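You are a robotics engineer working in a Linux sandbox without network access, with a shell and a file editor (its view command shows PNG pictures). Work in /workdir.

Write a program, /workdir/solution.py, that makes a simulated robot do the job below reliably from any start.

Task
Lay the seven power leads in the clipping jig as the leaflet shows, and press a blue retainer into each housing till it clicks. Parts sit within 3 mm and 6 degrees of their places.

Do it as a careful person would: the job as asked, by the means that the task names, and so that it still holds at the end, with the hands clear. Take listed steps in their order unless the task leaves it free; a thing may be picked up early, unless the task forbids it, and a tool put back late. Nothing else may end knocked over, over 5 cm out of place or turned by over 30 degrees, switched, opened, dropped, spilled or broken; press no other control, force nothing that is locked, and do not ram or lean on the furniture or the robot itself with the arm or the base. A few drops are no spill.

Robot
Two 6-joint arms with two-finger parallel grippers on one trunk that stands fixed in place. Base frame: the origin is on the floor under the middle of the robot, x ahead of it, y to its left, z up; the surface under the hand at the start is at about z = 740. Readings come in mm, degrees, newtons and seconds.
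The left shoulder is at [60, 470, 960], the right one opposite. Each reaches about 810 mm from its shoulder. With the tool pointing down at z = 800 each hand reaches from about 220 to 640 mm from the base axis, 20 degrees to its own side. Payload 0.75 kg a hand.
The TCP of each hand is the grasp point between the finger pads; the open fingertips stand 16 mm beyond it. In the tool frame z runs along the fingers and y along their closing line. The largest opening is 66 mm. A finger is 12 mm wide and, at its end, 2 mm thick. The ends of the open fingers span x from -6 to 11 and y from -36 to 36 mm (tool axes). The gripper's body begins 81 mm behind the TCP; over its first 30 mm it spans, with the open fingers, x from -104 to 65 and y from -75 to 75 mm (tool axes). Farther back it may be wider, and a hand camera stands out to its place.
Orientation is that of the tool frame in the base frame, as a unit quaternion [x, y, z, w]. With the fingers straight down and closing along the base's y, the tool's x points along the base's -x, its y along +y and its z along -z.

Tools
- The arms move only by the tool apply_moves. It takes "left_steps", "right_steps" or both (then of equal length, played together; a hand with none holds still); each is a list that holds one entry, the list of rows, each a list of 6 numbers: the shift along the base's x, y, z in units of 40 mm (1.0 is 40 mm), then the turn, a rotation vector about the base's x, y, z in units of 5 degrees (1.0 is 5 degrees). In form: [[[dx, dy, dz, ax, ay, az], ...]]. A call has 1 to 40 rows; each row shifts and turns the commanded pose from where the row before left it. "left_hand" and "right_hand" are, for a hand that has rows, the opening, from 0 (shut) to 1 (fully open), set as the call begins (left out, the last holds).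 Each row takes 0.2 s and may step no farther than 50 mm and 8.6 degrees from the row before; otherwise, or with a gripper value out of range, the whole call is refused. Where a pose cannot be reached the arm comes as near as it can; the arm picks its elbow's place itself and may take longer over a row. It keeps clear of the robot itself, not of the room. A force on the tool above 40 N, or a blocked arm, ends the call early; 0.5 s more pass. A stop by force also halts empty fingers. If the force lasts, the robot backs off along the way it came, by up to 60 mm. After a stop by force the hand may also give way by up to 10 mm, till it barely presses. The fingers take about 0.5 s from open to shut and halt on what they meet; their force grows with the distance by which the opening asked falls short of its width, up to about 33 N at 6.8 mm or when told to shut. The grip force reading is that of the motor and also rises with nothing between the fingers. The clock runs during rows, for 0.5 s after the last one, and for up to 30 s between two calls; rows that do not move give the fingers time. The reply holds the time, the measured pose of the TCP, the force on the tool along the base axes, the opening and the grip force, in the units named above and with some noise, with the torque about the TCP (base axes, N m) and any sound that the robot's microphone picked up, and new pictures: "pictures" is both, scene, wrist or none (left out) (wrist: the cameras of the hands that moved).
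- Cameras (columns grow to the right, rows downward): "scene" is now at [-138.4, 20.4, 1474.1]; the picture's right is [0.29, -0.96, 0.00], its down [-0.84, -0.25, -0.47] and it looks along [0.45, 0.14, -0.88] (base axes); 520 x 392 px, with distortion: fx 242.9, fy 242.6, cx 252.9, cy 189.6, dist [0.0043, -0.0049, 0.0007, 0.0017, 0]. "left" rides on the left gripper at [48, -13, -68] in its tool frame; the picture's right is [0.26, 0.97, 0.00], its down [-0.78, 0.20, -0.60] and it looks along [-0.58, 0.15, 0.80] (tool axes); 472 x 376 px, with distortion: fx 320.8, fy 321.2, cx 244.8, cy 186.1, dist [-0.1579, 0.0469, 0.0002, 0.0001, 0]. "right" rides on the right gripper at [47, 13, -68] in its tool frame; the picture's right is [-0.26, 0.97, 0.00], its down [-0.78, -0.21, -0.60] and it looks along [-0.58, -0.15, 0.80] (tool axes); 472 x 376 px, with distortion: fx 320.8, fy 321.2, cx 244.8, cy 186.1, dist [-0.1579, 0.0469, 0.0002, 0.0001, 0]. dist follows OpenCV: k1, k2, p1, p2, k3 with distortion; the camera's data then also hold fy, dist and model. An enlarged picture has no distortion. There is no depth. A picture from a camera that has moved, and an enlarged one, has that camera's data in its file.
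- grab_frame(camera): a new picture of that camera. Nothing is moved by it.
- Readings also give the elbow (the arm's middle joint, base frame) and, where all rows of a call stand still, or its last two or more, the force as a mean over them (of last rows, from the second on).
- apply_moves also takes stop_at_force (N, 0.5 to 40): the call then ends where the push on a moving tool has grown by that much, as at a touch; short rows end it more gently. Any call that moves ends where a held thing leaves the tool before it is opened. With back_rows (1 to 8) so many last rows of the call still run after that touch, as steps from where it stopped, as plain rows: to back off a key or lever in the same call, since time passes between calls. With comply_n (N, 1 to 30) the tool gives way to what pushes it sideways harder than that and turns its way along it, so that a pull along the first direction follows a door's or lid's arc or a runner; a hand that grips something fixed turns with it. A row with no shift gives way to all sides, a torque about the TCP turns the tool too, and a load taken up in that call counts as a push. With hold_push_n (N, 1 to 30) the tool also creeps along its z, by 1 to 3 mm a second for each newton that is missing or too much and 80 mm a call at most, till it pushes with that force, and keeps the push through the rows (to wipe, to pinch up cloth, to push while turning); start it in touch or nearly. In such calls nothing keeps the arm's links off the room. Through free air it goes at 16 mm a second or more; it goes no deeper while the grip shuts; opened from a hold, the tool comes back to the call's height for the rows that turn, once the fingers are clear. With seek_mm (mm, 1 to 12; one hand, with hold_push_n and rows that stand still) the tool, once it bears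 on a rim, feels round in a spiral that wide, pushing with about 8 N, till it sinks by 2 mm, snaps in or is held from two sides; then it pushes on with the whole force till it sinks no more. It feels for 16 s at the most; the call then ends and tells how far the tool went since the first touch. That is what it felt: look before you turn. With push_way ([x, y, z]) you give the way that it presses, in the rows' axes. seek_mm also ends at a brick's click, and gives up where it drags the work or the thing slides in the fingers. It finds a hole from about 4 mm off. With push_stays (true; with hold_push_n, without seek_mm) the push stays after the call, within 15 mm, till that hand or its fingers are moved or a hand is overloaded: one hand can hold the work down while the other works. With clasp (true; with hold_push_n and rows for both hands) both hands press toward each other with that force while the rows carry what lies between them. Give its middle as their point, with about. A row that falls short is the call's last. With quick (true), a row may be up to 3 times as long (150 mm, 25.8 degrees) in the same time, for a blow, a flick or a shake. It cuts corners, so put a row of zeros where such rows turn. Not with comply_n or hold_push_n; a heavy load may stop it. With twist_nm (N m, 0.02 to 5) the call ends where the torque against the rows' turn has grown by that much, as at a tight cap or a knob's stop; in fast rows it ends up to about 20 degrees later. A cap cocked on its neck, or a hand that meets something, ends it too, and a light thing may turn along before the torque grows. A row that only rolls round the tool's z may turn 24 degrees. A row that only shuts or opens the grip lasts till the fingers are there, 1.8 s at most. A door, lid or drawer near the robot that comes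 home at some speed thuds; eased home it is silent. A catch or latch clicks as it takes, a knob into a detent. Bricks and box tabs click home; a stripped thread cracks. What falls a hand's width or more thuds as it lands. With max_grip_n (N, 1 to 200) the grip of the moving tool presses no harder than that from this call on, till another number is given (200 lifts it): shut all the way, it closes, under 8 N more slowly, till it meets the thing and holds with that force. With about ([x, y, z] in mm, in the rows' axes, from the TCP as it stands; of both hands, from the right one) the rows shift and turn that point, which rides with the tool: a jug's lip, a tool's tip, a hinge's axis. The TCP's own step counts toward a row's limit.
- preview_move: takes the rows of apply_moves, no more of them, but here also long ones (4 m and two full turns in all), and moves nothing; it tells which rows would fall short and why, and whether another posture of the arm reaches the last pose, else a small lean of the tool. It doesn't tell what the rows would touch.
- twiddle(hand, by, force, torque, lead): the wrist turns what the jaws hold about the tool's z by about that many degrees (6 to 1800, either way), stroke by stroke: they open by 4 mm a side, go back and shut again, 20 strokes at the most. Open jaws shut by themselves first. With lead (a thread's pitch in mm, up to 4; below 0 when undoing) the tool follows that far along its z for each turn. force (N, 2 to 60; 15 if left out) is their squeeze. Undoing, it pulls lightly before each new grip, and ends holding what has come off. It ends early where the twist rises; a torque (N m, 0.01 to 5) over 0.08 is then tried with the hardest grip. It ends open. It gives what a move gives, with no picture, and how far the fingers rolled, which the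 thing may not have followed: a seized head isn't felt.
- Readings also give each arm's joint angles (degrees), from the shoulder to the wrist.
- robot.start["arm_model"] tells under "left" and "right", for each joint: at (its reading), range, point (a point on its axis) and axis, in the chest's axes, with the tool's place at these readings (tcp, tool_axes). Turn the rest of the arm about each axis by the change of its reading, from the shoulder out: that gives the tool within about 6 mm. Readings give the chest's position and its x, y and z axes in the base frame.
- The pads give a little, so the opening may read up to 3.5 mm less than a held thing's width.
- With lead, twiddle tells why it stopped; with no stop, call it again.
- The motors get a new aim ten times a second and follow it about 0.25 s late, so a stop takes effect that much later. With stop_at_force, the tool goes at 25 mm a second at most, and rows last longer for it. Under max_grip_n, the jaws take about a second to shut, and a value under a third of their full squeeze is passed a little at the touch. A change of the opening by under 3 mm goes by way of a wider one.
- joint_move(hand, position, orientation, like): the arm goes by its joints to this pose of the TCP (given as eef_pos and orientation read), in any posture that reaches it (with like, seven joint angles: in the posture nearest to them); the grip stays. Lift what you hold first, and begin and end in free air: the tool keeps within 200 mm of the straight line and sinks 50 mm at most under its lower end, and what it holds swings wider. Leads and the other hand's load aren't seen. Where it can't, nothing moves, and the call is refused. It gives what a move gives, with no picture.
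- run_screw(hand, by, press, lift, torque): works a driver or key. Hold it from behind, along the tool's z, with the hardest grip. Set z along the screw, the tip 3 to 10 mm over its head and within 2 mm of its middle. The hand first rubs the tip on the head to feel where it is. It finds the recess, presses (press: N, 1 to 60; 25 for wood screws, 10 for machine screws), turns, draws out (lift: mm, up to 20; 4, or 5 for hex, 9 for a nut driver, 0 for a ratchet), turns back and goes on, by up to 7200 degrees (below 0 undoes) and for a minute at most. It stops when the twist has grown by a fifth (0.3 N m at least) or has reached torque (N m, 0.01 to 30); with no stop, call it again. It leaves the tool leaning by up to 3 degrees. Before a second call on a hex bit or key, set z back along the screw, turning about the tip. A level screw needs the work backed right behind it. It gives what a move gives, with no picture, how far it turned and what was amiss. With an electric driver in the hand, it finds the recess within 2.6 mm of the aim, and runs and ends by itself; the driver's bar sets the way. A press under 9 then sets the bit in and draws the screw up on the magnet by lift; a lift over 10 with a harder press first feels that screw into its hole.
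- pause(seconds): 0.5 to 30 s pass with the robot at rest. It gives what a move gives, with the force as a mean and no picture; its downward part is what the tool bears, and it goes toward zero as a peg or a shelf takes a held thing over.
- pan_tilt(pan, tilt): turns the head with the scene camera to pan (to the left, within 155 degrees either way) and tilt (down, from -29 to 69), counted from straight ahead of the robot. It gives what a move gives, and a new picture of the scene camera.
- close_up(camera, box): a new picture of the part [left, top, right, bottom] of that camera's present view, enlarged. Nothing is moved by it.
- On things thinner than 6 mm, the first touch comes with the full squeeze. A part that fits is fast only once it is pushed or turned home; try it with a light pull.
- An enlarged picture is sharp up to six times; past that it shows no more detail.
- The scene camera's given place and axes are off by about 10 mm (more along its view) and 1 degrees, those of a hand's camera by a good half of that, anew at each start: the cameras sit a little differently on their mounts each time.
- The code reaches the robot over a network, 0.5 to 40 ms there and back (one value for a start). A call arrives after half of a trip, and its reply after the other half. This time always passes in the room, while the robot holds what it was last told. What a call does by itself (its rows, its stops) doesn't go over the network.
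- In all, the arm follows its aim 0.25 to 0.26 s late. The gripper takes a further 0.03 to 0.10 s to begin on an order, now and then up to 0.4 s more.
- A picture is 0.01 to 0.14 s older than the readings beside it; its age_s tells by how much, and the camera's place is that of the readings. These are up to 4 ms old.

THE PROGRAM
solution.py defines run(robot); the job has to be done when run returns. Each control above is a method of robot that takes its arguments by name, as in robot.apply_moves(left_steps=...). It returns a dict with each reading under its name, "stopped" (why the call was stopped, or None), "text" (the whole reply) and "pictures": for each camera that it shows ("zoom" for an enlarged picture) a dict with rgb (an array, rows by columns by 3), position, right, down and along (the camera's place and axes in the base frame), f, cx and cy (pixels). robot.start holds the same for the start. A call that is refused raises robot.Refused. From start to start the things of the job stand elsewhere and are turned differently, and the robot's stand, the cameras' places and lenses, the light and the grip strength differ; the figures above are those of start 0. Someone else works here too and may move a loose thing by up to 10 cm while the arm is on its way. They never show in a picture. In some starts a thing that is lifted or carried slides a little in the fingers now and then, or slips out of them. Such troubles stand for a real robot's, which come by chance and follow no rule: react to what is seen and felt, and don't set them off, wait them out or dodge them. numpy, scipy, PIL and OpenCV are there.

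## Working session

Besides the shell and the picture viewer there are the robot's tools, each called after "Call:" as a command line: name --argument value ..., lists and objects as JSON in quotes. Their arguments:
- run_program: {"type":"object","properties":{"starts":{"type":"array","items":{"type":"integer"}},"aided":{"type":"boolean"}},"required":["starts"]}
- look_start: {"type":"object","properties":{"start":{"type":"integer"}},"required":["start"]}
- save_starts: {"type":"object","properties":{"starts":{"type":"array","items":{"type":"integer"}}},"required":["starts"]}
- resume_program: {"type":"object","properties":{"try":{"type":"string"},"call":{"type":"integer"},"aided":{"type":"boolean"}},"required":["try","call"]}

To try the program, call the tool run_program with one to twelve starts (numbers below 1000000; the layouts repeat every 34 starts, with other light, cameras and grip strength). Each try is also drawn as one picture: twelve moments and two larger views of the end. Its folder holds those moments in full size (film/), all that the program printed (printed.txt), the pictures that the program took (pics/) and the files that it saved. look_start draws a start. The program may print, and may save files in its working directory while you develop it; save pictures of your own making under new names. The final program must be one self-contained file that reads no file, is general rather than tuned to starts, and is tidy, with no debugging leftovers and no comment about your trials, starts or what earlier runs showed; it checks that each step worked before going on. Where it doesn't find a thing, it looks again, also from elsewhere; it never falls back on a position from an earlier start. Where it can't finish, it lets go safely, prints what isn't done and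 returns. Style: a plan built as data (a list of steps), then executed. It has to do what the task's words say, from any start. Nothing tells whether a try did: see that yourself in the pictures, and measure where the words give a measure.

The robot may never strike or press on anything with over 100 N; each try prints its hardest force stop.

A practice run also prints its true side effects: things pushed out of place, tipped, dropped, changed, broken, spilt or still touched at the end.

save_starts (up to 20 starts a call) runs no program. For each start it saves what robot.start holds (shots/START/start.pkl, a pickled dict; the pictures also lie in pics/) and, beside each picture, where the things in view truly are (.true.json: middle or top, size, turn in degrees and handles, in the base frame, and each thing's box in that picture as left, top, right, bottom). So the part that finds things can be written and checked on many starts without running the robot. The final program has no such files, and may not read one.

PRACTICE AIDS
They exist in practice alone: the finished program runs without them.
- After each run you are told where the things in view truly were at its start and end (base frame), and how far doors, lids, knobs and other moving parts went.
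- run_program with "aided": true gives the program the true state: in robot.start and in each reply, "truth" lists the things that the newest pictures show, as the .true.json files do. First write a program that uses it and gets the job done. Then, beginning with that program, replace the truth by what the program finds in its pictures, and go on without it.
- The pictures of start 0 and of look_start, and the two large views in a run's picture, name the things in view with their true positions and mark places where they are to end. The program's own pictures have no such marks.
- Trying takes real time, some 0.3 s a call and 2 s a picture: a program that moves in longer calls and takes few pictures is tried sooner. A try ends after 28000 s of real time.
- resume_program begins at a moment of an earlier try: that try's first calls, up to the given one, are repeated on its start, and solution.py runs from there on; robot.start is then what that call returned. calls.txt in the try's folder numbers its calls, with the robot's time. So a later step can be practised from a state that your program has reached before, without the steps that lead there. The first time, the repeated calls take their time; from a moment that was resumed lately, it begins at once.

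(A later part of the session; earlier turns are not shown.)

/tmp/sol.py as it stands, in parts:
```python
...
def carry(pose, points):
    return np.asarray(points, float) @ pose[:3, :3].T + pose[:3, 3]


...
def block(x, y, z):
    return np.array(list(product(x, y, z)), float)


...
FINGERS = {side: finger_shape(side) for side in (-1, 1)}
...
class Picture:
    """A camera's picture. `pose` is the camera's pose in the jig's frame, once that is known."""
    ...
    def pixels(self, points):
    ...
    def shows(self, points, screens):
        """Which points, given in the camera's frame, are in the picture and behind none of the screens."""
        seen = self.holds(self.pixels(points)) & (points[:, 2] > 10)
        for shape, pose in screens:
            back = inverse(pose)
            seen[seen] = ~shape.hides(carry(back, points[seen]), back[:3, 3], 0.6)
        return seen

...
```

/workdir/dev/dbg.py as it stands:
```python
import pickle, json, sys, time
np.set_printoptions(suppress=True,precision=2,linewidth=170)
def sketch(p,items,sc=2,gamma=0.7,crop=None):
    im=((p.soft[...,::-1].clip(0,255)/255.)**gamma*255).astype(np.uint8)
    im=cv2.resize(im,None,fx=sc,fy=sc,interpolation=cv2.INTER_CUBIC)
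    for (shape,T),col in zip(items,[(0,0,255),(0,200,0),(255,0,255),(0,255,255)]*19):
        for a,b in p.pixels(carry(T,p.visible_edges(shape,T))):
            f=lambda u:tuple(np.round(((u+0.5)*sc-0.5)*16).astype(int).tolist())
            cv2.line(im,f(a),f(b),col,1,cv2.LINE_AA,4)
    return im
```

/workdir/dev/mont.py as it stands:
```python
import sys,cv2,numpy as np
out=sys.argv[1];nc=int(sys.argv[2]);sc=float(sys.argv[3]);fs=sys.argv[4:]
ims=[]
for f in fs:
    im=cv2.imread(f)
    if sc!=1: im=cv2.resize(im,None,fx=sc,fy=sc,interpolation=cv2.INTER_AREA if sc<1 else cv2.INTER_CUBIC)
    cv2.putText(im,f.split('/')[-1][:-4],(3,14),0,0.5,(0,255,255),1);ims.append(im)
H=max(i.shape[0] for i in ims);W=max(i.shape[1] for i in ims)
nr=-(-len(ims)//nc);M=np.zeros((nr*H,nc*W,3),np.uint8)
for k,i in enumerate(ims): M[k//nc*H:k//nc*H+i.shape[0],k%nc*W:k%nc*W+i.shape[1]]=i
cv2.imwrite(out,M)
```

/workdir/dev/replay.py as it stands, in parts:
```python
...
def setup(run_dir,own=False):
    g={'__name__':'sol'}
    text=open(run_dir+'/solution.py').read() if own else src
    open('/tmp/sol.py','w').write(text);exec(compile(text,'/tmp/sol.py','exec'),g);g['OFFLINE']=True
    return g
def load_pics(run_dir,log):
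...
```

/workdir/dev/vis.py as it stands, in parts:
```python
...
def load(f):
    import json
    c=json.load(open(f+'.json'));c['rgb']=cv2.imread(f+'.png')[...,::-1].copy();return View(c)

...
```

```bash
cd /workdir; ls runs/022_start11 runs/022_start11/film; grep -vE '^ *[0-9.]+ +(mv|nudge|lean)' runs/022_start11/printed.txt | cut -c1-220 | head -150
```

```text
runs/022_start11:
calls.txt
film
film.png
fit001.jpg
fit002.jpg
fit003.jpg
fit004.jpg
fit005.jpg
fit006.jpg
fit007.jpg
fit008.jpg
fit009.jpg
fit010.jpg
fit011.jpg
fit012.jpg
fit013.jpg
fit014.jpg
fit015.jpg
fit016.jpg
fit017.jpg
fit018.jpg
fit019.jpg
fit020.jpg
fit021.jpg
fit022.jpg
fit023.jpg
fit024.jpg
fit025.jpg
fit026.jpg
fit027.jpg
fit028.jpg
fit029.jpg
fit030.jpg
fit031.jpg
fit032.jpg
fit033.jpg
fit034.jpg
fit035.jpg
fit036.jpg
fit037.jpg
fit038.jpg
fit039.jpg
fit040.jpg
fit041.jpg
fit042.jpg
fit043.jpg
fit044.jpg
fit045.jpg
fit046.jpg
fit047.jpg
fit048.jpg
fit049.jpg
fit050.jpg
fit051.jpg
fit052.jpg
fit053.jpg
fit054.jpg
fit055.jpg
fit056.jpg
fit057.jpg
fit058.jpg
fit059.jpg
fit060.jpg
fit061.jpg
fit062.jpg
fit063.jpg
fit064.jpg
fit065.jpg
fit066.jpg
fit067.jpg
fit068.jpg
fit069.jpg
fit070.jpg
fit071.jpg
fit072.jpg
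fit073.jpg
fit074.jpg
fit075.jpg
fit076.jpg
fit077.jpg
fit078.jpg
fit079.jpg
fit080.jpg
fit081.jpg
fit082.jpg
fit083.jpg
fit084.jpg
fit085.jpg
fit086.jpg
fit087.jpg
fit088.jpg
fit089.jpg
fit090.jpg
fit091.jpg
fit092.jpg
fit093.jpg
fit094.jpg
fit095.jpg
fit096.jpg
fit097.jpg
fit098.jpg
fit099.jpg
fit100.jpg
fit101.jpg
fit102.jpg
fit103.jpg
fit104.jpg
fit105.jpg
fit106.jpg
fit107.jpg
fit108.jpg
fit109.jpg
fit110.jpg
fit111.jpg
fit112.jpg
fit113.jpg
fit114.jpg
fit115.jpg
fit116.jpg
fit117.jpg
fit118.jpg
fit119.jpg
fit120.jpg
fit121.jpg
fit122.jpg
fit123.jpg
fit124.jpg
fit125.jpg
fit126.jpg
fit127.jpg
fit128.jpg
fit129.jpg
fit130.jpg
fit131.jpg
fit132.jpg
fit133.jpg
fit134.jpg
fit135.jpg
fit136.jpg
fit137.jpg
fit138.jpg
fit139.jpg
fit140.jpg
fit141.jpg
fit142.jpg
fit143.jpg
fit144.jpg
fit145.jpg
fit146.jpg
fit147.jpg
fit148.jpg
fit149.jpg
fit150.jpg
fit151.jpg
fit152.jpg
fit153.jpg
fit154.jpg
fit155.jpg
fit156.jpg
fit157.jpg
fit158.jpg
fit159.jpg
fit160.jpg
fit161.jpg
fit162.jpg
fit163.jpg
fit164.jpg
fit165.jpg
fit166.jpg
fit167.jpg
fit168.jpg
fit169.jpg
fit170.jpg
fit171.jpg
fit172.jpg
fit173.jpg
fit174.jpg
fit175.jpg
fit176.jpg
fit177.jpg
fit178.jpg
fit179.jpg
fit180.jpg
fit181.jpg
fit182.jpg
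fit183.jpg
fit184.jpg
fit185.jpg
fit186.jpg
fit187.jpg
fit188.jpg
fit189.jpg
fit190.jpg
fit191.jpg
fit192.jpg
fit193.jpg
fit194.jpg
fit195.jpg
fit196.jpg
fit197.jpg
fit198.jpg
fit199.jpg
fit200.jpg
fit201.jpg
fit202.jpg
fit203.jpg
fit204.jpg
fit205.jpg
fit206.jpg
fit207.jpg
fit208.jpg
fit209.jpg
fit210.jpg
fit211.jpg
fit212.jpg
fit213.jpg
fit214.jpg
fit215.jpg
fit216.jpg
fit217.jpg
fit218.jpg
fit219.jpg
fit220.jpg
fit221.jpg
fit222.jpg
fit223.jpg
fit224.jpg
fit225.jpg
fit226.jpg
fit227.jpg
fit228.jpg
fit229.jpg
fit230.jpg
fit231.jpg
fit232.jpg
fit233.jpg
fit234.jpg
fit235.jpg
fit236.jpg
fit237.jpg
fit238.jpg
fit239.jpg
fit240.jpg
fit241.jpg
fit242.jpg
fit243.jpg
fit244.jpg
fit245.jpg
fit246.jpg
fit247.jpg
fit248.jpg
fit249.jpg
fit250.jpg
fit251.jpg
fit252.jpg
fit253.jpg
fit254.jpg
fit255.jpg
fit256.jpg
fit257.jpg
fit258.jpg
fit259.jpg
fit260.jpg
fit261.jpg
fit262.jpg
fit263.jpg
fit264.jpg
fit265.jpg
fit266.jpg
fit267.jpg
fit268.jpg
fit269.jpg
fit270.jpg
fit271.jpg
fit272.jpg
fit273.jpg
fit274.jpg
fit275.jpg
fit276.jpg
fit277.jpg
fit278.jpg
fit279.jpg
fit280.jpg
fit281.jpg
fit282.jpg
fit283.jpg
fit284.jpg
fit285.jpg
fit286.jpg
fit287.jpg
fit288.jpg
fit289.jpg
fit290.jpg
fit291.jpg
fit292.jpg
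fit293.jpg
fit294.jpg
fit295.jpg
fit296.jpg
fit297.jpg
fit298.jpg
fit299.jpg
fit300.jpg
fit301.jpg
fit302.jpg
fit303.jpg
fit304.jpg
fit305.jpg
fit306.jpg
fit307.jpg
fit308.jpg
fit309.jpg
fit310.jpg
fit311.jpg
fit312.jpg
fit313.jpg
fit314.jpg
fit315.jpg
fit316.jpg
fit317.jpg
fit318.jpg
fit319.jpg
fit320.jpg
fit321.jpg
fit322.jpg
fit323.jpg
fit324.jpg
fit325.jpg
fit326.jpg
fit327.jpg
fit328.jpg
fit329.jpg
fit330.jpg
fit331.jpg
fit332.jpg
fit333.jpg
fit334.jpg
fit335.jpg
fit336.jpg
fit337.jpg
fit338.jpg
fit339.jpg
fit340.jpg
fit341.jpg
fit342.jpg
fit343.jpg
fit344.jpg
fit345.jpg
fit346.jpg
fit347.jpg
fit348.jpg
fit349.jpg
fit350.jpg
fit351.jpg
fit352.jpg
fit353.jpg
fit354.jpg
fit355.jpg
fit356.jpg
fit357.jpg
fit358.jpg
fit359.jpg
fit360.jpg
fit361.jpg
fit362.jpg
fit363.jpg
fit364.jpg
fit365.jpg
fit366.jpg
fit367.jpg
fit368.jpg
fit369.jpg
fit370.jpg
fit371.jpg
fit372.jpg
fit373.jpg
fit374.jpg
fit375.jpg
fit376.jpg
fit377.jpg
fit378.jpg
fit379.jpg
fit380.jpg
fit381.jpg
fit382.jpg
fit383.jpg
fit384.jpg
fit385.jpg
fit386.jpg
fit387.jpg
fit388.jpg
fit389.jpg
fit390.jpg
fit391.jpg
fit392.jpg
fit393.jpg
fit394.jpg
fit395.jpg
fit396.jpg
fit397.jpg
fit398.jpg
fit399.jpg
fit400.jpg
fit401.jpg
fit402.jpg
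fit403.jpg
fit404.jpg
fit405.jpg
fit406.jpg
fit407.jpg
fit408.jpg
fit409.jpg
fit410.jpg
fit411.jpg
fit412.jpg
fit413.jpg
fit414.jpg
fit415.jpg
fit416.jpg
fit417.jpg
fit418.jpg
fit419.jpg
fit420.jpg
fit421.jpg
fit422.jpg
fit423.jpg
fit424.jpg
fit425.jpg
fit426.jpg
fit427.jpg
fit428.jpg
fit429.jpg
fit430.jpg
fit431.jpg
fit432.jpg
fit433.jpg
fit434.jpg
fit435.jpg
fit436.jpg
fit437.jpg
fit438.jpg
fit439.jpg
fit440.jpg
fit441.jpg
fit442.jpg
fit443.jpg
fit444.jpg
fit445.jpg
fit446.jpg
fit447.jpg
fit448.jpg
fit449.jpg
fit450.jpg
fit451.jpg
fit452.jpg
fit453.jpg
fit454.jpg
fit455.jpg
fit456.jpg
fit457.jpg
fit458.jpg
fit459.jpg
fit460.jpg
fit461.jpg
fit462.jpg
fit463.jpg
fit464.jpg
fit465.jpg
fit466.jpg
fit467.jpg
fit468.jpg
fit469.jpg
fit470.jpg
fit471.jpg
fit472.jpg
fit473.jpg
fit474.jpg
fit475.jpg
fit476.jpg
fit477.jpg
fit478.jpg
fit479.jpg
fit480.jpg
fit481.jpg
fit482.jpg
fit483.jpg
fit484.jpg
fit485.jpg
fit486.jpg
fit487.jpg
fit488.jpg
fit489.jpg
fit490.jpg
fit491.jpg
fit492.jpg
fit493.jpg
fit494.jpg
fit495.jpg
fit496.jpg
fit497.jpg
fit498.jpg
fit499.jpg
fit500.jpg
fit501.jpg
fit502.jpg
fit503.jpg
fit504.jpg
fit505.jpg
fits.pkl
log.pkl
pics
printed.txt
solution.py

runs/022_start11/film:
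00_0s.png
01_79s.png
02_159s.png
03_275s.png
04_374s.png
05_527s.png
06_659s.png
07_795s.png
08_931s.png
09_1056s.png
10_1180s.png
11_1260s.png
   0.0 survey call 0
   5.4    fit#1 call 10 jig sup 0.81/1108 d [-13.34   0.45  -1.41  -0.76  -0.39   0.4 ] chi 3.0
   5.4    fit#2 call 10 jig sup 0.80/1122 d [-0.82 -0.39  1.14 -0.6  -0.37 -0.54] chi 0.8
   5.4    sight lead 0.98(-99,-266,13) 0.97(20,-256,-28) 0.97(-58,-180,-4) 0.96(-133,248,-28) 0.96(57,229,11) 0.96(-85,-312,4) 0.94(-6,168,-9)
   5.4    sight retainer 0.85(-265,158,19) 0.84(-256,120,11) 0.84(-247,80,15) 0.84(-221,-37,13) 0.84(-213,-74,4) 0.83(-239,42,13) 0.83(-230,2,17)
   5.4 calibrate right call 10
   9.6    fit#3 call 12 fingers sup 1.00/40 d [-4.67 -6.   13.31  0.16 -0.06 -0.24] chi 2.7
  12.9    fit#4 call 15 jig sup 0.58/570 d [-0.01  0.94 -0.46  0.61 -0.79  0.56] chi 0.9
  12.9    fit#5 call 15 jig sup 0.50/719 d [  1.9  -39.06  -2.02  -1.26  -1.45  -1.4 ] chi 2.2
  12.9    fit#6 call 15 jig sup 0.85/453 d [-13.69  37.66  10.17   2.69   0.57   3.4 ] chi 1.6
  16.3    fit#7 call 18 jig sup 0.84/353 d [ 1.04  0.01 -3.15 -0.33 -0.22 -0.3 ] chi 2.1
  18.7    fit#8 call 21 jig sup 0.90/387 d [-1.46  0.78 -0.35 -0.52 -0.26  0.21] chi 2.1
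  20.6    fit#9 call 24 jig sup 0.91/462 d [ 1.11 -0.01 -0.21  0.09 -0.06 -0.04] chi 1.5
  20.6 calibrate left call 24
  25.6    fit#10 call 28 fingers sup 1.00/39 d [ 9.6  -7.86 -4.63  0.14  0.05 -0.  ] chi 2.2
  28.1    fit#11 call 31 jig sup 0.85/681 d [-4.09 -5.59  1.72 -1.36  0.27 -3.11] chi 1.7
  28.1    fit#12 call 31 jig sup 0.86/543 d [ -6.28 -45.52   2.83  -1.45   0.08  -3.15] chi 2.1
  28.1    fit#13 call 31 jig sup 0.77/806 d [-1.72 34.4   0.59 -0.93  0.07 -2.8 ] chi 3.4
  31.7    fit#14 call 34 jig sup 0.85/434 d [ 0.35 -0.31 -0.6   0.04  0.06  0.02] chi 0.4
  34.8    fit#15 call 37 jig sup 0.85/715 d [3.27 0.93 0.88 0.56 0.19 0.06] chi 1.3
  37.1    fit#16 call 40 jig sup 0.83/458 d [-1.01 -0.53  0.29 -0.07  0.06 -0.07] chi 1.0
  37.1 lay 3 call 40
  37.1 approach left lead [ 57. 229.  -8.   0.   0.  11.] cost 0.0 grasp [  0. -25.   0.] skew 0 end [-36. 120.   0.   0.   0.   0.]  stretch 485 425 call 40
  42.5    sight lead 0.71(46,270,8)
  42.5    fit#17 call 44 hou sup 0.52/130 d [ 0.16  2.58  2.74 -5.33 -1.35  3.61] chi 1.5
  42.5    fit#18 call 44 hou sup 0.40/110 d [-0.93 -0.38 -0.56 -3.12  1.8  -4.13] chi 0.8
  42.5    fit#19 call 44 hou sup 0.47/139 d [10.08 -0.34  1.04  6.23  7.08  3.5 ] chi 3.6
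  42.5    fit#20 call 44 hou sup 0.44/131 d [ -4.63   0.24   0.69   2.74 -21.83  -0.5 ] chi 3.2
  42.5    fit#21 call 44 hou sup 0.38/133 d [  1.07   7.82   6.67  -4.85 -14.05   8.4 ] chi 3.6
  42.5    fit#22 call 44 hou sup 0.42/137 d [ 0.58  4.69  0.85 -9.12 -5.61  8.21] chi 2.5
  42.5    fit#23 call 44 hou sup 0.42/136 d [  1.88   6.78   3.1  -11.13   9.79   6.87] chi 2.9
  42.5    fit#24 call 44 hou sup 0.45/139 d [ -9.09  -3.59   5.7    2.62 -15.46   8.43] chi 3.7
  42.5    fit#25 call 44 hou sup 0.45/128 d [ 11.67   0.99   8.93   9.64 -10.2  -12.79] chi 4.5
  42.5    fit#26 call 44 hou sup 0.41/125 d [ -0.39  -5.92  10.11 -10.6  -17.23  -8.75] chi 4.2
  42.5    fit#27 call 44 hou sup 0.42/133 d [-0.41 -1.3  -0.3   0.87 -0.44 -0.6 ] chi 0.4
  42.5    fit#28 call 44 hou sup 0.49/126 d [  5.32  -1.     9.72  -3.79 -17.92  -0.23] chi 3.5
  42.5    fit#29 call 45 hou sup 0.32/130 d [ 0.14  0.19 -0.95 -0.1   0.5  -1.15] chi 0.6
  42.5    fit#30 call 45 hou sup 0.29/112 d [-0.79 -0.06  0.53  0.02  0.02 -0.31] chi 0.4
lay: the lead is not where it was seen
  42.5 recover call 45
  42.5 lay 3 call 45
  42.5 survey call 45
  49.4    sight lead 0.98(-99,-266,13) 0.97(20,-256,-28) 0.97(-58,-180,-4) 0.96(-133,248,-28) 0.96(57,229,11) 0.96(-85,-312,4) 0.95(-6,168,-9)
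  49.4    sight retainer 0.85(-265,158,19) 0.85(-256,120,11) 0.84(-221,-37,13) 0.84(-239,42,13) 0.84(-247,80,15) 0.83(-213,-74,4) 0.83(-230,2,17)
  49.4 approach left lead [ -6. 168.  -8.   0.   0.  -9.] cost 0.4 grasp [  0. -25.   0.] skew 0 end [-36. 120.   0.   0.   0.   0.]  stretch 431 425 call 54
  54.7    sight lead 0.72(-9,209,-7)
  54.7    fit#31 call 57 hou sup 0.61/120 d [-0.49 -5.53 -7.66 -3.23 17.96  5.87] chi 3.9
  54.7    fit#32 call 57 hou sup 0.59/133 d [ 20.33 -12.26   9.8    5.91  12.95 -13.42] chi 6.5
  54.7    fit#33 call 57 hou sup 0.68/115 d [ 0.06  0.93 -7.23  8.95  2.56  6.26] chi 3.0
  54.7    fit#34 call 57 hou sup 0.78/116 d [ -7.29 -10.06   2.7    8.77  -0.47   7.23] chi 4.0
  54.7    fit#35 call 58 hou sup 0.66/128 d [-0.43 -3.98  5.27 -2.16  2.12  2.1 ] chi 2.5
  54.7    fit#36 call 58 hou sup 0.57/115 d [ 0.12  0.69 -1.37 -0.04  0.31 -0.27] chi 0.8
lay: the lead is not where it was seen
  54.7 recover call 58
  54.7 lay 3 call 58
  54.7 survey call 58
  59.1    sight lead 0.98(-99,-266,13) 0.97(20,-256,-28) 0.97(-58,-180,-4) 0.96(-133,248,-28) 0.96(57,229,11) 0.96(-85,-312,4) 0.95(-6,168,-9)
  59.1    sight retainer 0.85(-265,158,19) 0.84(-256,120,11) 0.84(-221,-37,13) 0.84(-247,80,15) 0.84(-239,42,13) 0.83(-213,-74,4) 0.83(-230,2,17)
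  59.1 approach left lead [-133.  248.   -8.    0.    0.  -28.] cost 3.4 grasp [  0. -30.   0.] skew 0 end [-36. 120.   0.   0.   0.   0.]  stretch 279 410 call 67
  65.4    sight lead 0.61(-136,288,-28)
  65.4    fit#37 call 70 hou sup 0.27/132 d [ -3.48   4.76   7.38  -5.64 -13.67   1.96] chi 3.1
  65.4    fit#38 call 70 hou sup 0.41/116 d [  6.47  -2.91   6.3   -6.39 -24.94 -12.17] chi 4.2
  65.4    fit#39 call 70 hou sup 0.33/137 d [ 3.74  2.06  3.5   9.2   2.26 -2.93] chi 1.9
  65.4    fit#40 call 70 hou sup 0.36/129 d [-14.23  -3.93   4.12  -7.5   -9.17  -1.9 ] chi 5.3
  65.4    fit#41 call 70 hou sup 0.39/135 d [  0.9  -10.16   2.    -5.18 -15.36 -10.47] chi 4.5
  65.4    fit#42 call 70 hou sup 0.27/136 d [-2.65  1.63  2.72  2.72 -4.97  0.17] chi 1.4
  65.4    fit#43 call 70 hou sup 0.39/139 d [ -5.8   -3.76   7.63   2.8  -27.4  -13.82] chi 5.5
  65.4    fit#44 call 70 hou sup 0.47/137 d [ -5.94   1.99   4.26 -15.47  -0.59 -11.27] chi 3.7
  65.4    fit#45 call 70 hou sup 0.33/131 d [ 3.83  0.84  3.6   9.36  8.64 -2.79] chi 2.1
  65.4    fit#46 call 70 hou sup 0.25/132 d [ -4.84  -8.82   5.55   5.63 -10.81  -7.18] chi 4.0
  65.4    fit#47 call 70 hou sup 0.31/131 d [ 0.78 -2.62 -0.39  3.09 -2.11 -6.17] chi 1.4
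  65.4    fit#48 call 70 hou sup 0.26/126 d [  3.32   5.4    2.02 -25.96   1.82   0.37] chi 3.9
  65.4    fit#49 call 71 hou sup 0.47/137 d [-0.52 -0.77 -0.2  -2.53  3.14 -2.16] chi 1.4
  65.4    fit#50 call 71 hou sup 0.32/126 d [ 0.06 -1.02  0.16  0.05  0.05  0.1 ] chi 0.4
lay: the lead is not where it was seen
  65.4 recover call 71
  65.4 lay 3 call 71
  65.4 survey call 71
  73.2    sight lead 0.98(-99,-266,13) 0.97(20,-256,-28) 0.96(-58,-180,-4) 0.96(-133,248,-28) 0.96(57,229,11) 0.96(-85,-312,4) 0.95(-6,168,-9)
  73.2    sight retainer 0.85(-265,158,19) 0.85(-256,120,11) 0.84(-247,80,15) 0.84(-221,-37,13) 0.84(-239,42,13) 0.83(-213,-74,4) 0.83(-230,2,17)
  73.2 approach left lead [ -58. -180.   -8.    0.    0.   -4.] cost 4.2 grasp [  0. -40.   0.] skew 0 end [-36. 120.   0.   0.   0.   0.]  stretch 574 385 call 80
  80.4    sight lead 0.69(-64,-142,-2)
  80.4    fit#51 call 83 hou sup 0.58/104 d [ 19.56   2.01 -23.89  -9.54  21.24  -6.56] chi 6.7
  80.4    fit#52 call 83 hou sup 0.43/95 d [13.74 -1.29  3.28  1.7  20.08  1.  ] chi 3.8
  80.4    fit#53 call 83 hou sup 0.40/136 d [-1.35 -2.96 -3.91 -1.08 30.76  4.38] chi 4.1
  80.4    fit#54 call 83 hou sup 0.50/124 d [  7.68  -3.75  -0.05  -0.15  30.04 -12.54] chi 5.1
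  80.4    fit#55 call 83 hou sup 0.36/136 d [-12.35  -7.29   6.39  18.07 -21.61  -3.5 ] chi 5.8
  80.4    fit#56 call 83 hou sup 0.41/133 d [ 6.03  1.55 -6.3  -8.73  8.45 -4.52] chi 2.4
  80.4    fit#57 call 83 hou sup 0.44/135 d [ 14.68  -3.79  -2.18  -5.89 -15.86   3.28] chi 5.0
  80.4    fit#58 call 83 hou sup 0.33/134 d [  9.35  -8.12   5.38  -7.64 -12.31   0.38] chi 4.5
  80.4    fit#59 call 83 hou sup 0.48/120 d [ 2.55 -2.38 -1.2   2.06 23.68  2.66] chi 3.2
  80.4    fit#60 call 83 hou sup 0.49/113 d [11.31 -1.97  2.92  1.65 18.67  4.02] chi 3.8
  80.4    fit#61 call 83 hou sup 0.43/131 d [-10.47   0.05 -11.12  20.98   8.56   3.27] chi 4.8
  80.4    fit#62 call 83 hou sup 0.46/116 d [11.45  3.06  1.47  1.93 18.92  3.41] chi 4.0
  80.4    fit#63 call 84 hou sup 0.57/131 d [ 2.96  1.85 -0.9  -5.72  0.76 -0.85] chi 1.9
  80.4    fit#64 call 84 hou sup 0.47/135 d [-0.14 -0.11  0.33 -0.03  0.02 -0.07] chi 0.2
lay: the lead is not where it was seen
  80.4 recover call 84
  80.4 lay 2 call 84
  80.4 survey call 84
  89.6    sight lead 0.98(-99,-266,13) 0.97(20,-256,-28) 0.97(-58,-180,-4) 0.96(-133,248,-28) 0.96(57,229,11) 0.96(-85,-312,4) 0.95(-6,168,-9)
  89.6    sight retainer 0.85(-265,158,19) 0.85(-256,120,11) 0.84(-247,80,15) 0.84(-221,-37,13) 0.84(-239,42,13) 0.83(-213,-74,4) 0.83(-230,2,17)
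lay: no hand can take that lead to its place
  89.6 recover call 93
  89.6 lay 2 call 93
  89.6 survey call 93
  89.6    sight lead 0.98(-99,-266,13) 0.97(20,-256,-28) 0.96(-58,-180,-4) 0.96(-133,248,-28) 0.96(57,229,11) 0.96(-85,-312,4) 0.95(-6,168,-9)
  89.6    sight retainer 0.85(-265,158,19) 0.85(-256,120,11) 0.84(-247,80,15) 0.84(-221,-37,13) 0.84(-213,-74,4) 0.83(-239,42,13) 0.83(-230,2,17)
lay: no hand can take that lead to its place
  89.6 recover call 100
  89.6 lay 2 call 100
  89.6 survey call 100
  89.6    sight lead 0.98(-99,-266,13) 0.97(20,-256,-28) 0.96(-58,-180,-4) 0.96(-133,248,-28) 0.96(57,229,11) 0.96(-85,-312,4) 0.95(-6,168,-9)
  89.6    sight retainer 0.85(-265,158,19) 0.85(-256,120,11) 0.84(-247,80,15) 0.84(-221,-37,13) 0.84(-213,-74,4) 0.83(-239,42,13) 0.83(-230,2,17)
lay: no hand can take that lead to its place
  89.6 recover call 107
  89.6 lay 2 call 107
  89.6 survey call 107
  89.6    sight lead 0.98(-99,-266,13) 0.97(20,-256,-28) 0.96(-58,-180,-4) 0.96(-133,248,-28) 0.96(57,229,11) 0.96(-85,-312,4) 0.95(-6,168,-9)
  89.6    sight retainer 0.85(-265,158,19) 0.85(-256,120,11) 0.84(-247,80,15) 0.84(-221,-37,13) 0.84(-213,-74,4) 0.83(-239,42,13) 0.83(-230,2,17)
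  89.6 approach left lead [-133.  248.   -8.    0.    0.  -28.] cost 2.9 grasp [  0. -30.   0.] skew 0 end [-36.  80.   0.   0.   0.   0.]  stretch 279 430 call 114
 104.6    sight lead 0.59(-137,285,-26)
 104.6    fit#65 call 117 hou sup 0.37/115 d [-4.2   3.45  9.06 -8.86  1.65  8.19] chi 3.0
 104.6    fit#66 call 117 hou sup 0.36/133 d [  6.73   5.23   0.34 -10.31   1.03   8.35] chi 3.2
 104.6    fit#67 call 117 hou sup 0.35/110 d [ 2.69 -0.94  0.65 -1.72 -0.15 -3.66] chi 1.2
 104.6    fit#68 call 117 hou sup 0.37/129 d [-12.93  -5.41   5.26  -9.6   -5.76  -1.9 ] chi 5.0
 104.6    fit#69 call 117 hou sup 0.48/136 d [  3.45 -12.95  -0.62  -4.49 -12.64 -11.48] chi 4.9
 104.6    fit#70 call 117 hou sup 0.29/137 d [-1.39  0.31  0.81 -1.82 -1.52  0.29] chi 0.5
 104.6    fit#71 call 117 hou sup 0.35/136 d [  0.57  -4.96  -0.67  18.74 -17.8   -2.68] chi 3.5
 104.6    fit#72 call 117 hou sup 0.50/139 d [ -4.49   1.55   1.9   -7.67   0.04 -14.31] chi 3.1
 104.6    fit#73 call 117 hou sup 0.42/131 d [ 4.91  7.7   5.52 -1.7   4.34 -9.57] chi 2.4
 104.6    fit#74 call 117 hou sup 0.37/119 d [  0.24  -9.28   9.78   1.05 -34.1   -8.32] chi 5.5
 104.6    fit#75 call 117 hou sup 0.30/125 d [16.48  2.83 14.11 15.76 -5.84 -9.91] chi 4.7
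 104.6    fit#76 call 117 hou sup 0.36/126 d [  3.22   3.04   2.7  -34.41   0.92   3.68] chi 4.6
 104.6    fit#77 call 118 hou sup 0.39/137 d [-0.35 -2.11  1.28 -1.52  1.37 -1.05] chi 1.0
 104.6    fit#78 call 118 hou sup 0.37/139 d [ 0.05  1.2  -0.89  0.    0.03  0.17] chi 0.5
lay: the lead is not where it was seen
 104.6 recover call 118
 104.6 lay 1 call 118
 104.6 survey call 118
 113.9    sight lead 0.98(-99,-266,13) 0.97(20,-256,-28) 0.96(-58,-180,-4) 0.96(-133,248,-28) 0.96(57,229,11) 0.96(-85,-312,4) 0.95(-6,168,-9)
 113.9    sight retainer 0.85(-265,158,19) 0.85(-256,120,11) 0.84(-247,80,15) 0.84(-221,-37,13) 0.84(-213,-74,4) 0.83(-239,42,13) 0.83(-230,2,17)
 113.9 approach left lead [ -6. 168.  -8.   0.   0.  -9.] cost 0.4 grasp [  0. -25.   0.] skew 0 end [-36.  40.   0.   0.   0.   0.]  stretch 431 466 call 127
 119.8    sight lead 0.74(-9,209,-7)
 119.8    fit#79 call 130 hou sup 0.73/120 d [ 0.48  2.67 -8.58 -0.96 20.03 10.68] chi 4.0
 119.8    fit#80 call 130 hou sup 0.56/133 d [ 17.94 -11.9    8.72   7.74  15.78 -13.17] chi 6.2
 119.8    fit#81 call 130 hou sup 0.63/139 d [-1.61 -0.63 -8.4   7.25  8.65 -1.11] chi 3.0
 119.8    fit#82 call 130 hou sup 0.68/116 d [ -5.91 -10.76   3.03   7.09  -3.04   4.32] chi 3.7
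 119.8    fit#83 call 130 hou sup 0.49/134 d [-2.3   4.75 -4.8  -4.81 14.77 -6.29] chi 3.6
 119.8    fit#84 call 130 hou sup 0.45/132 d [ -2.85   1.58  -8.89  12.18  -5.35 -16.06] chi 4.4
```

```bash
cd /workdir/runs/022_start11; python3 /workdir/dev/mont.py /tmp/m.png 2 0.8 fit011.jpg fit012.jpg fit004.jpg fit006.jpg
```

```text
(no output)
```

View /tmp/m.png

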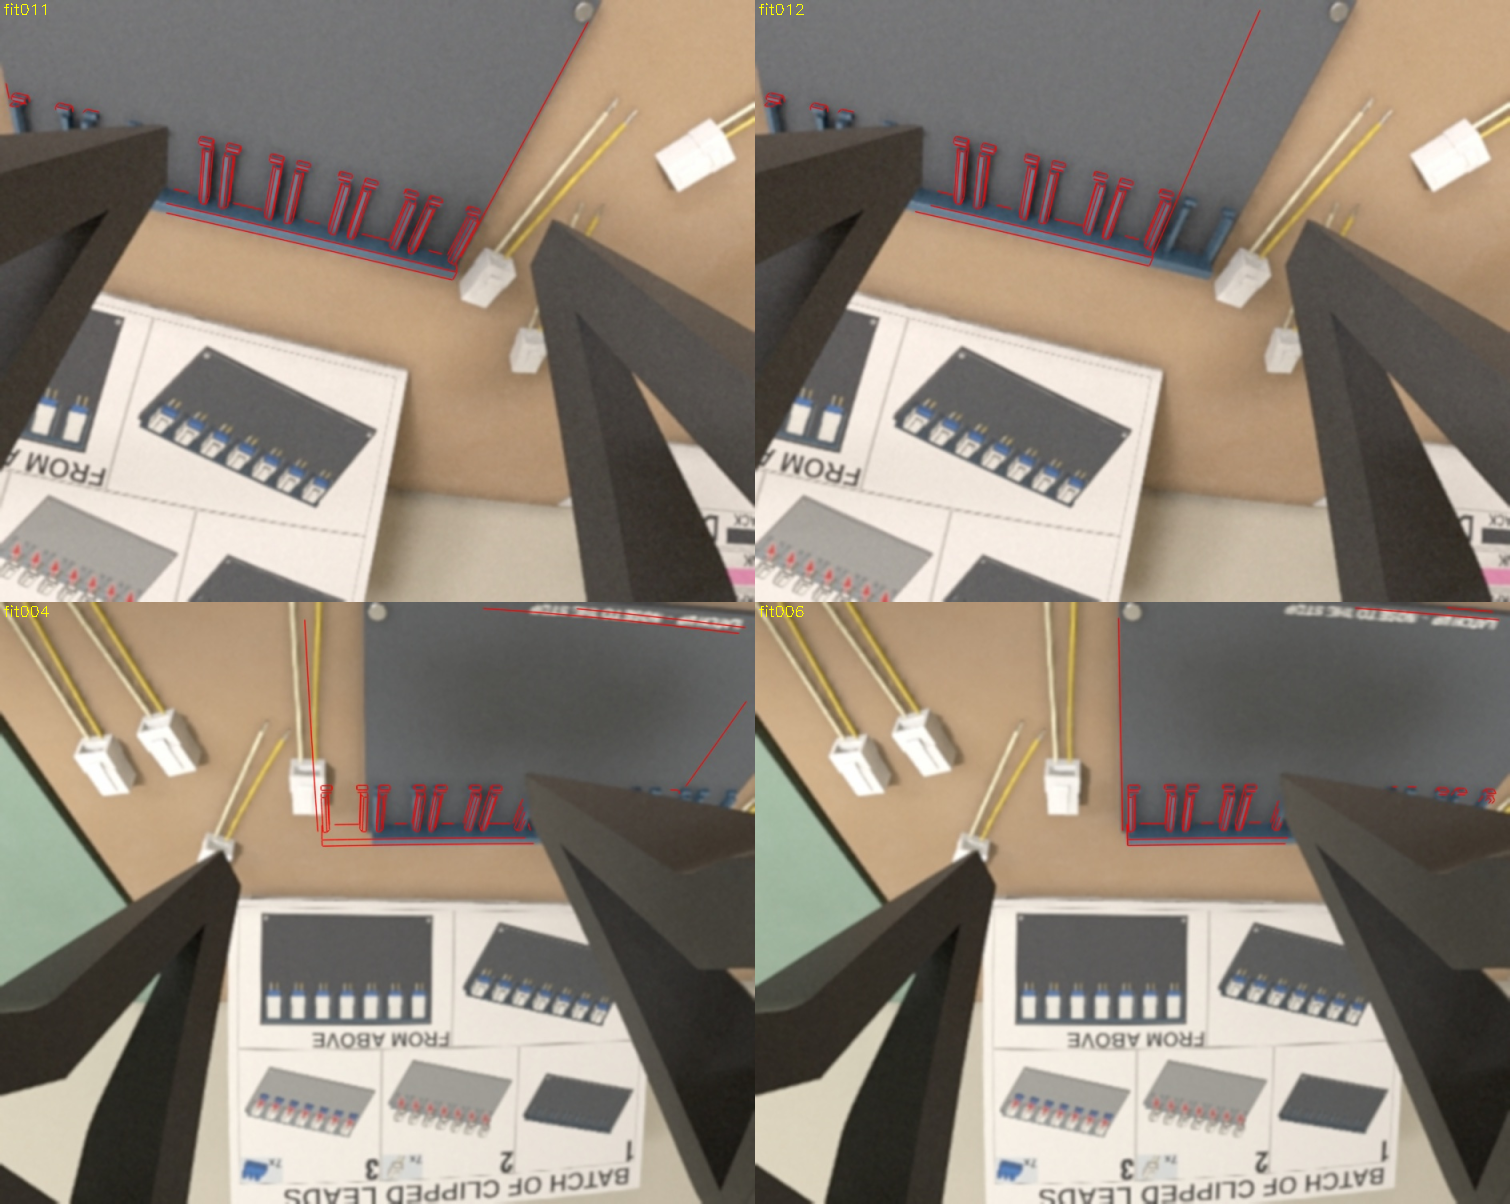

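```bash
cd /workdir/dev; cat replay.py t_wrist.py t_survey.py x_short.py; ls ../shots; ls ../runs/022_start11/pics | head -20
```

```text
"""python3 dev/replay.py RUN [upto-call] : reruns the current sources against a run's recorded replies"""
import glob,sys,os
src=''.join(open(f).read() for f in sorted(glob.glob('/workdir/dev/src/*.py'))+['/workdir/dev/dbg.py','/workdir/dev/hooks.py'])
def setup(run_dir,own=False):
    g={'__name__':'sol'}
    text=open(run_dir+'/solution.py').read() if own else src
    open('/tmp/sol.py','w').write(text);exec(compile(text,'/tmp/sol.py','exec'),g);g['OFFLINE']=True
    return g
def load_pics(run_dir,log):
    import cv2
    files=[f for f in sorted(glob.glob(run_dir+'/pics/*.png'),key=lambda f:int(os.path.basename(f).split('_')[0])) if not os.path.basename(f).startswith('000_')]
    slots=[(c,d) for n,k,r in log if not isinstance(r,str) for c,d in r.get('pictures',{}).items()]
    assert len(files)==len(slots),(len(files),len(slots))
    for f,(c,d) in zip(files,slots):
        assert f.endswith(c+'.png')
        d['file']=f
        if 'rgb' not in d: d['rgb']=cv2.imread(f)[...,::-1]
class Done(BaseException): pass
def play(run_dir,upto=10**9,own=False,quiet=False,patch=None):
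    g=setup(run_dir,own)
    if patch: patch(g)
    start,log=g['pickle'].load(open(run_dir+'/log.pkl','rb'))
    load_pics(run_dir,log)
    class Fake:
        Refused=type('Refused',(Exception,),{})
        def __init__(s): s.start=start;s.i=0
        def __getattr__(s,n):
            def call(**k):
                if s.i>=min(upto,len(log)) or log[s.i][0]!=n: raise Done
                s.i+=1
                if isinstance(log[s.i-1][2],str): raise s.Refused(log[s.i-1][2])
                return log[s.i-1][2]
            return call
    if quiet: g['say']=lambda *a:None
    try: g['run'](Fake())
    except Done: pass
    return g,g['JOB'][0],log
if __name__=='__main__': play(sys.argv[1],int(sys.argv[2]) if len(sys.argv)>2 else 10**9)
"""sightings in the recorded wrist pictures in which things were spotted"""
import sys,glob,pickle,numpy as np,replay
for d in sys.argv[1:]:
    g=replay.setup(d);globals().update({k:v for k,v in g.items() if not k.startswith('__')})
    start,log=pickle.load(open(d+'/log.pkl','rb'));replay.load_pics(d,log)
    log=[l for l in log if not isinstance(l[2],str)]
    R=pickle.load(open(d+'/fits.pkl','rb'));res={'hou':[],'ret':[]};done=set()
    for i,r in enumerate(R):
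        if r[8]!='spot' or r[1] in done: continue
        done.add(r[1]);m=next(x for x in R[i:] if x[8]=='measure')
        if m[9]<0.8: continue
        T=m[3]@m[4];kind=LEAD if r[2]=='hou' else CLIP
        p=Picture(next(iter(log[r[1]-1][2]['pictures'].values())));p.pose=r[3]
        p.screens=[(FINGERS[s] if s in(1,-1) else {'hou':HOUSING,'ret':RETAINER}[s],P) for s,P in r[7]]
        x,y,_=carry(T,kind.shape.middle)
        S=[(sc,P) for sc,P in g['_sight'](Overhead(p,(x-70,x+70),(y-70,y+70)),kind) if kind.apart(P,T)<15]
        res[r[2]].append('%.2f/%d/%d'%(S[0][0],kind.apart(S[0][1],T),abs(heading(inverse(T)@S[0][1]))) if S else '-')
    print(d[-11:],*res['hou'][:7],'|',*res['ret'][:7])
"""survey check on recorded first surveys: t_survey.py RUNDIR..."""
import glob,os,sys
for f in sorted(glob.glob('/workdir/dev/src/[123]_*.py'))+['/workdir/dev/dbg.py']: exec(compile(open(f).read(),f,'exec'))
import replay
def survey_picture(d):
    cache='/tmp/sv_'+os.path.basename(d)+'.pkl'
    if os.path.exists(cache): tiles,jig,pose=pickle.load(open(cache,'rb'))
    else:
        L=pickle.load(open(d+'/log.pkl','rb'))
        if isinstance(L,tuple):
            replay.load_pics(d,L[1]);tiles=[]
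            for n,k,r in L[1]:
                if n=='close_up' and k['camera']=='scene': tiles.append(r['pictures']['zoom'])
                elif tiles: break
        else: tiles=[e[3]['pictures']['zoom'] for e in L if e[0]=='zoom']
        jig,pose=locate_jig(stitch(tiles));pickle.dump((tiles,jig,pose),open(cache,'wb'))
    p=stitch(tiles);p.pose=pose
    return p,jig
if __name__=='__main__':
  for d in sys.argv[1:]:
    s=int(d.split('start')[1])%34;p,jig=survey_picture(d)
    o=Overhead(p,(-380,270),(-450,450))
    truth=json.load(open(f'/workdir/shots/{s}/pics/000_scene.true.json'))
    truth=truth if isinstance(truth,list) else truth['things'];line=os.path.basename(d)+' lvl %3d'%o.level
    for kind,nm,off in((LEAD,'power lead',(6.5,0,0)),(CLIP,'power lead retainer',(1.5,0,0))):
        T_=[x for x in truth if x['name']==nm];rows=[]
        for sc,T in sightings(o,kind):
            c=carry(jig@T,off);b=min(T_,key=lambda x:np.linalg.norm(np.array(x['centre'])[:2]-c[:2]))
            rows.append((sc,*(c[:2]-b['centre'][:2]),(heading(jig@T)-b['yaw']-90+180)%360-180,*T[:2,3]))
        rows=np.array(rows).reshape(-1,6);ok=np.hypot(rows[:,1],rows[:,2])<30;g=rows[ok]
        line+=' | %s %d/%d'%(kind.name,ok.sum(),len(T_))
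        if ok.any(): line+=' min %.2f dxy %.1f dyaw %.0f'%(g[:,0].min(),np.abs(g[:,1:3]-np.median(g[:,1:3],0)).max(),np.abs(g[:,3]).max())
        if (~ok).any(): line+=' FALSE '+str(rows[~ok][:,[0,4,5]].round(2).tolist())
    print(line)
def _run(robot):
    job=Job(robot)
    execute(job,PREPARATION)
    plan=job.plan()
    lays=[s for s in plan if s[0]=='lay'];lays=[lays[0],lays[3]]
    execute(job,lays+[('clip',n) for _,n in lays]+[('inspect',n) for _,n in lays],attempts=2)
0
1
10
11
12
13
14
15
16
17
18
19
2
3
4
5
6
7
8
9
000_left.json
000_left.png
000_right.json
000_right.png
000_scene.json
000_scene.png
003_scene.json
003_scene.png
004_scene.json
004_scene.png
005_zoom.json
005_zoom.png
006_zoom.json
006_zoom.png
007_zoom.json
007_zoom.png
008_zoom.json
008_zoom.png
009_zoom.json
009_zoom.png
```

```bash
cd /workdir/dev; cat > t_sides.py <<'E'
import sys,glob,pickle,numpy as np,replay
def plate_contrast(picture,pose):
    inner,outer=(carry(pose,block(range(-160,-40,10),(-y,y),(0,))) for y in (128,152))
    seen=picture.shows(inner,picture.screens)&picture.shows(outer,picture.screens)
    if seen.sum()<3: return 0,seen.sum()
    dark,light=(cv2.remap(picture.soft,picture.pixels(p[None,seen]).astype(np.float32),None,cv2.INTER_LINEAR).max(2) for p in (inner,outer))
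    return np.median(light/(dark+1))-1,seen.sum()
for d in sys.argv[1:]:
    g=replay.setup(d);globals().update({k:v for k,v in g.items() if not k.startswith('__')})
    start,log=pickle.load(open(d+'/log.pkl','rb'));replay.load_pics(d,log)
    log=[l for l in log if not isinstance(l[2],str)]
    R=pickle.load(open(d+'/fits.pkl','rb'));out=[]
    for i,r in enumerate(R):
        if r[2]=='fingers':
            c=[x for x in R[i+1:i+4] if x[1]==R[i+1][1]]
            r=c[0]
            p=Picture(next(iter(log[r[1]-1][2]['pictures'].values())));p.pose=r[3]
            p.screens=[(FINGERS[s],P) for s,P in r[7]]
            out.append(' '.join('%.2f:%5.2f/%d'%(x[9],*plate_contrast(p,x[4])) for x in c))
    print(d[-11:],' | '.join(out))
E
python3 t_sides.py ../runs/02[012]_*
```

```text
/020_start0 0.89: 1.14/9 | 0.81: 1.75/8
020_start13 0.85: 0.99/12 | 0.82: 0.90/15
/020_start5 0.81: 0.99/12 | 0.81: 0.98/21
/020_start6 0.81: 0.74/12 | 0.79: 0.74/12
/021_start1 0.84: 0.70/9 | 0.80: 1.06/13
021_start10 0.87: 1.02/15 | 0.86: 0.85/14
021_start14 0.85: 1.31/12 | 0.80: 0.98/13
/021_start2 0.81: 0.88/20 | 0.81: 0.80/15
/021_start3 0.82: 0.75/15 | 0.80: 0.89/17
/021_start4 0.65: 0.06/15 | 0.87: 1.05/12
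/021_start7 0.82: 0.43/12 | 0.82: 0.84/17
/021_start8 0.87: 0.90/12 | 0.81: 1.10/13
022_start11 0.58: 0.03/19 0.50: 0.05/24 0.85: 1.14/12 | 0.85: 1.05/12 0.86:-0.02/10 0.77:-0.02/16
022_start12 0.83: 1.15/12 0.74: 0.04/20 0.81: 0.00/11 | 0.80: 0.98/19 0.74:-0.04/12 0.68:-0.01/18
022_start14 0.84: 1.27/12 0.84: 1.27/12 0.84: 1.27/12 | 0.81: 1.01/13 0.79:-0.02/9 0.75: 0.01/16
022_start15 0.85: 0.96/13 0.68: 0.02/21 0.83: 0.02/12 | 0.85: 0.94/16 0.82:-0.04/12 0.82:-0.02/20
022_start16 0.81: 0.71/12 0.76:-0.01/20 0.79:-0.09/12 | 0.81: 1.06/18 0.77:-0.04/12 0.71:-0.01/16
022_start17 0.81: 1.07/12 0.71: 0.07/16 0.80:-0.02/11 | 0.84: 0.91/15 0.78:-0.04/12 0.73:-0.01/17
022_start18 0.84: 1.03/15 0.75:-0.02/21 0.80:-0.05/12 | 0.82: 0.78/12 0.69:-0.04/12 0.75:-0.01/21
022_start19 0.84: 0.80/12 0.76: 0.09/14 0.81:-0.07/12 | 0.72:-0.05/12 0.72:-0.03/12 0.82: 0.94/20
/022_start4 0.63: 0.04/15 0.62: 0.01/21 0.78: 0.96/12 | 0.84: 1.06/12 0.83:-0.04/11 0.77:-0.01/18
/022_start9 0.86: 1.04/13 0.72: 0.08/20 0.85:-0.00/12 | 0.86: 1.03/19 0.86: 1.03/19 0.78: 0.00/20
```

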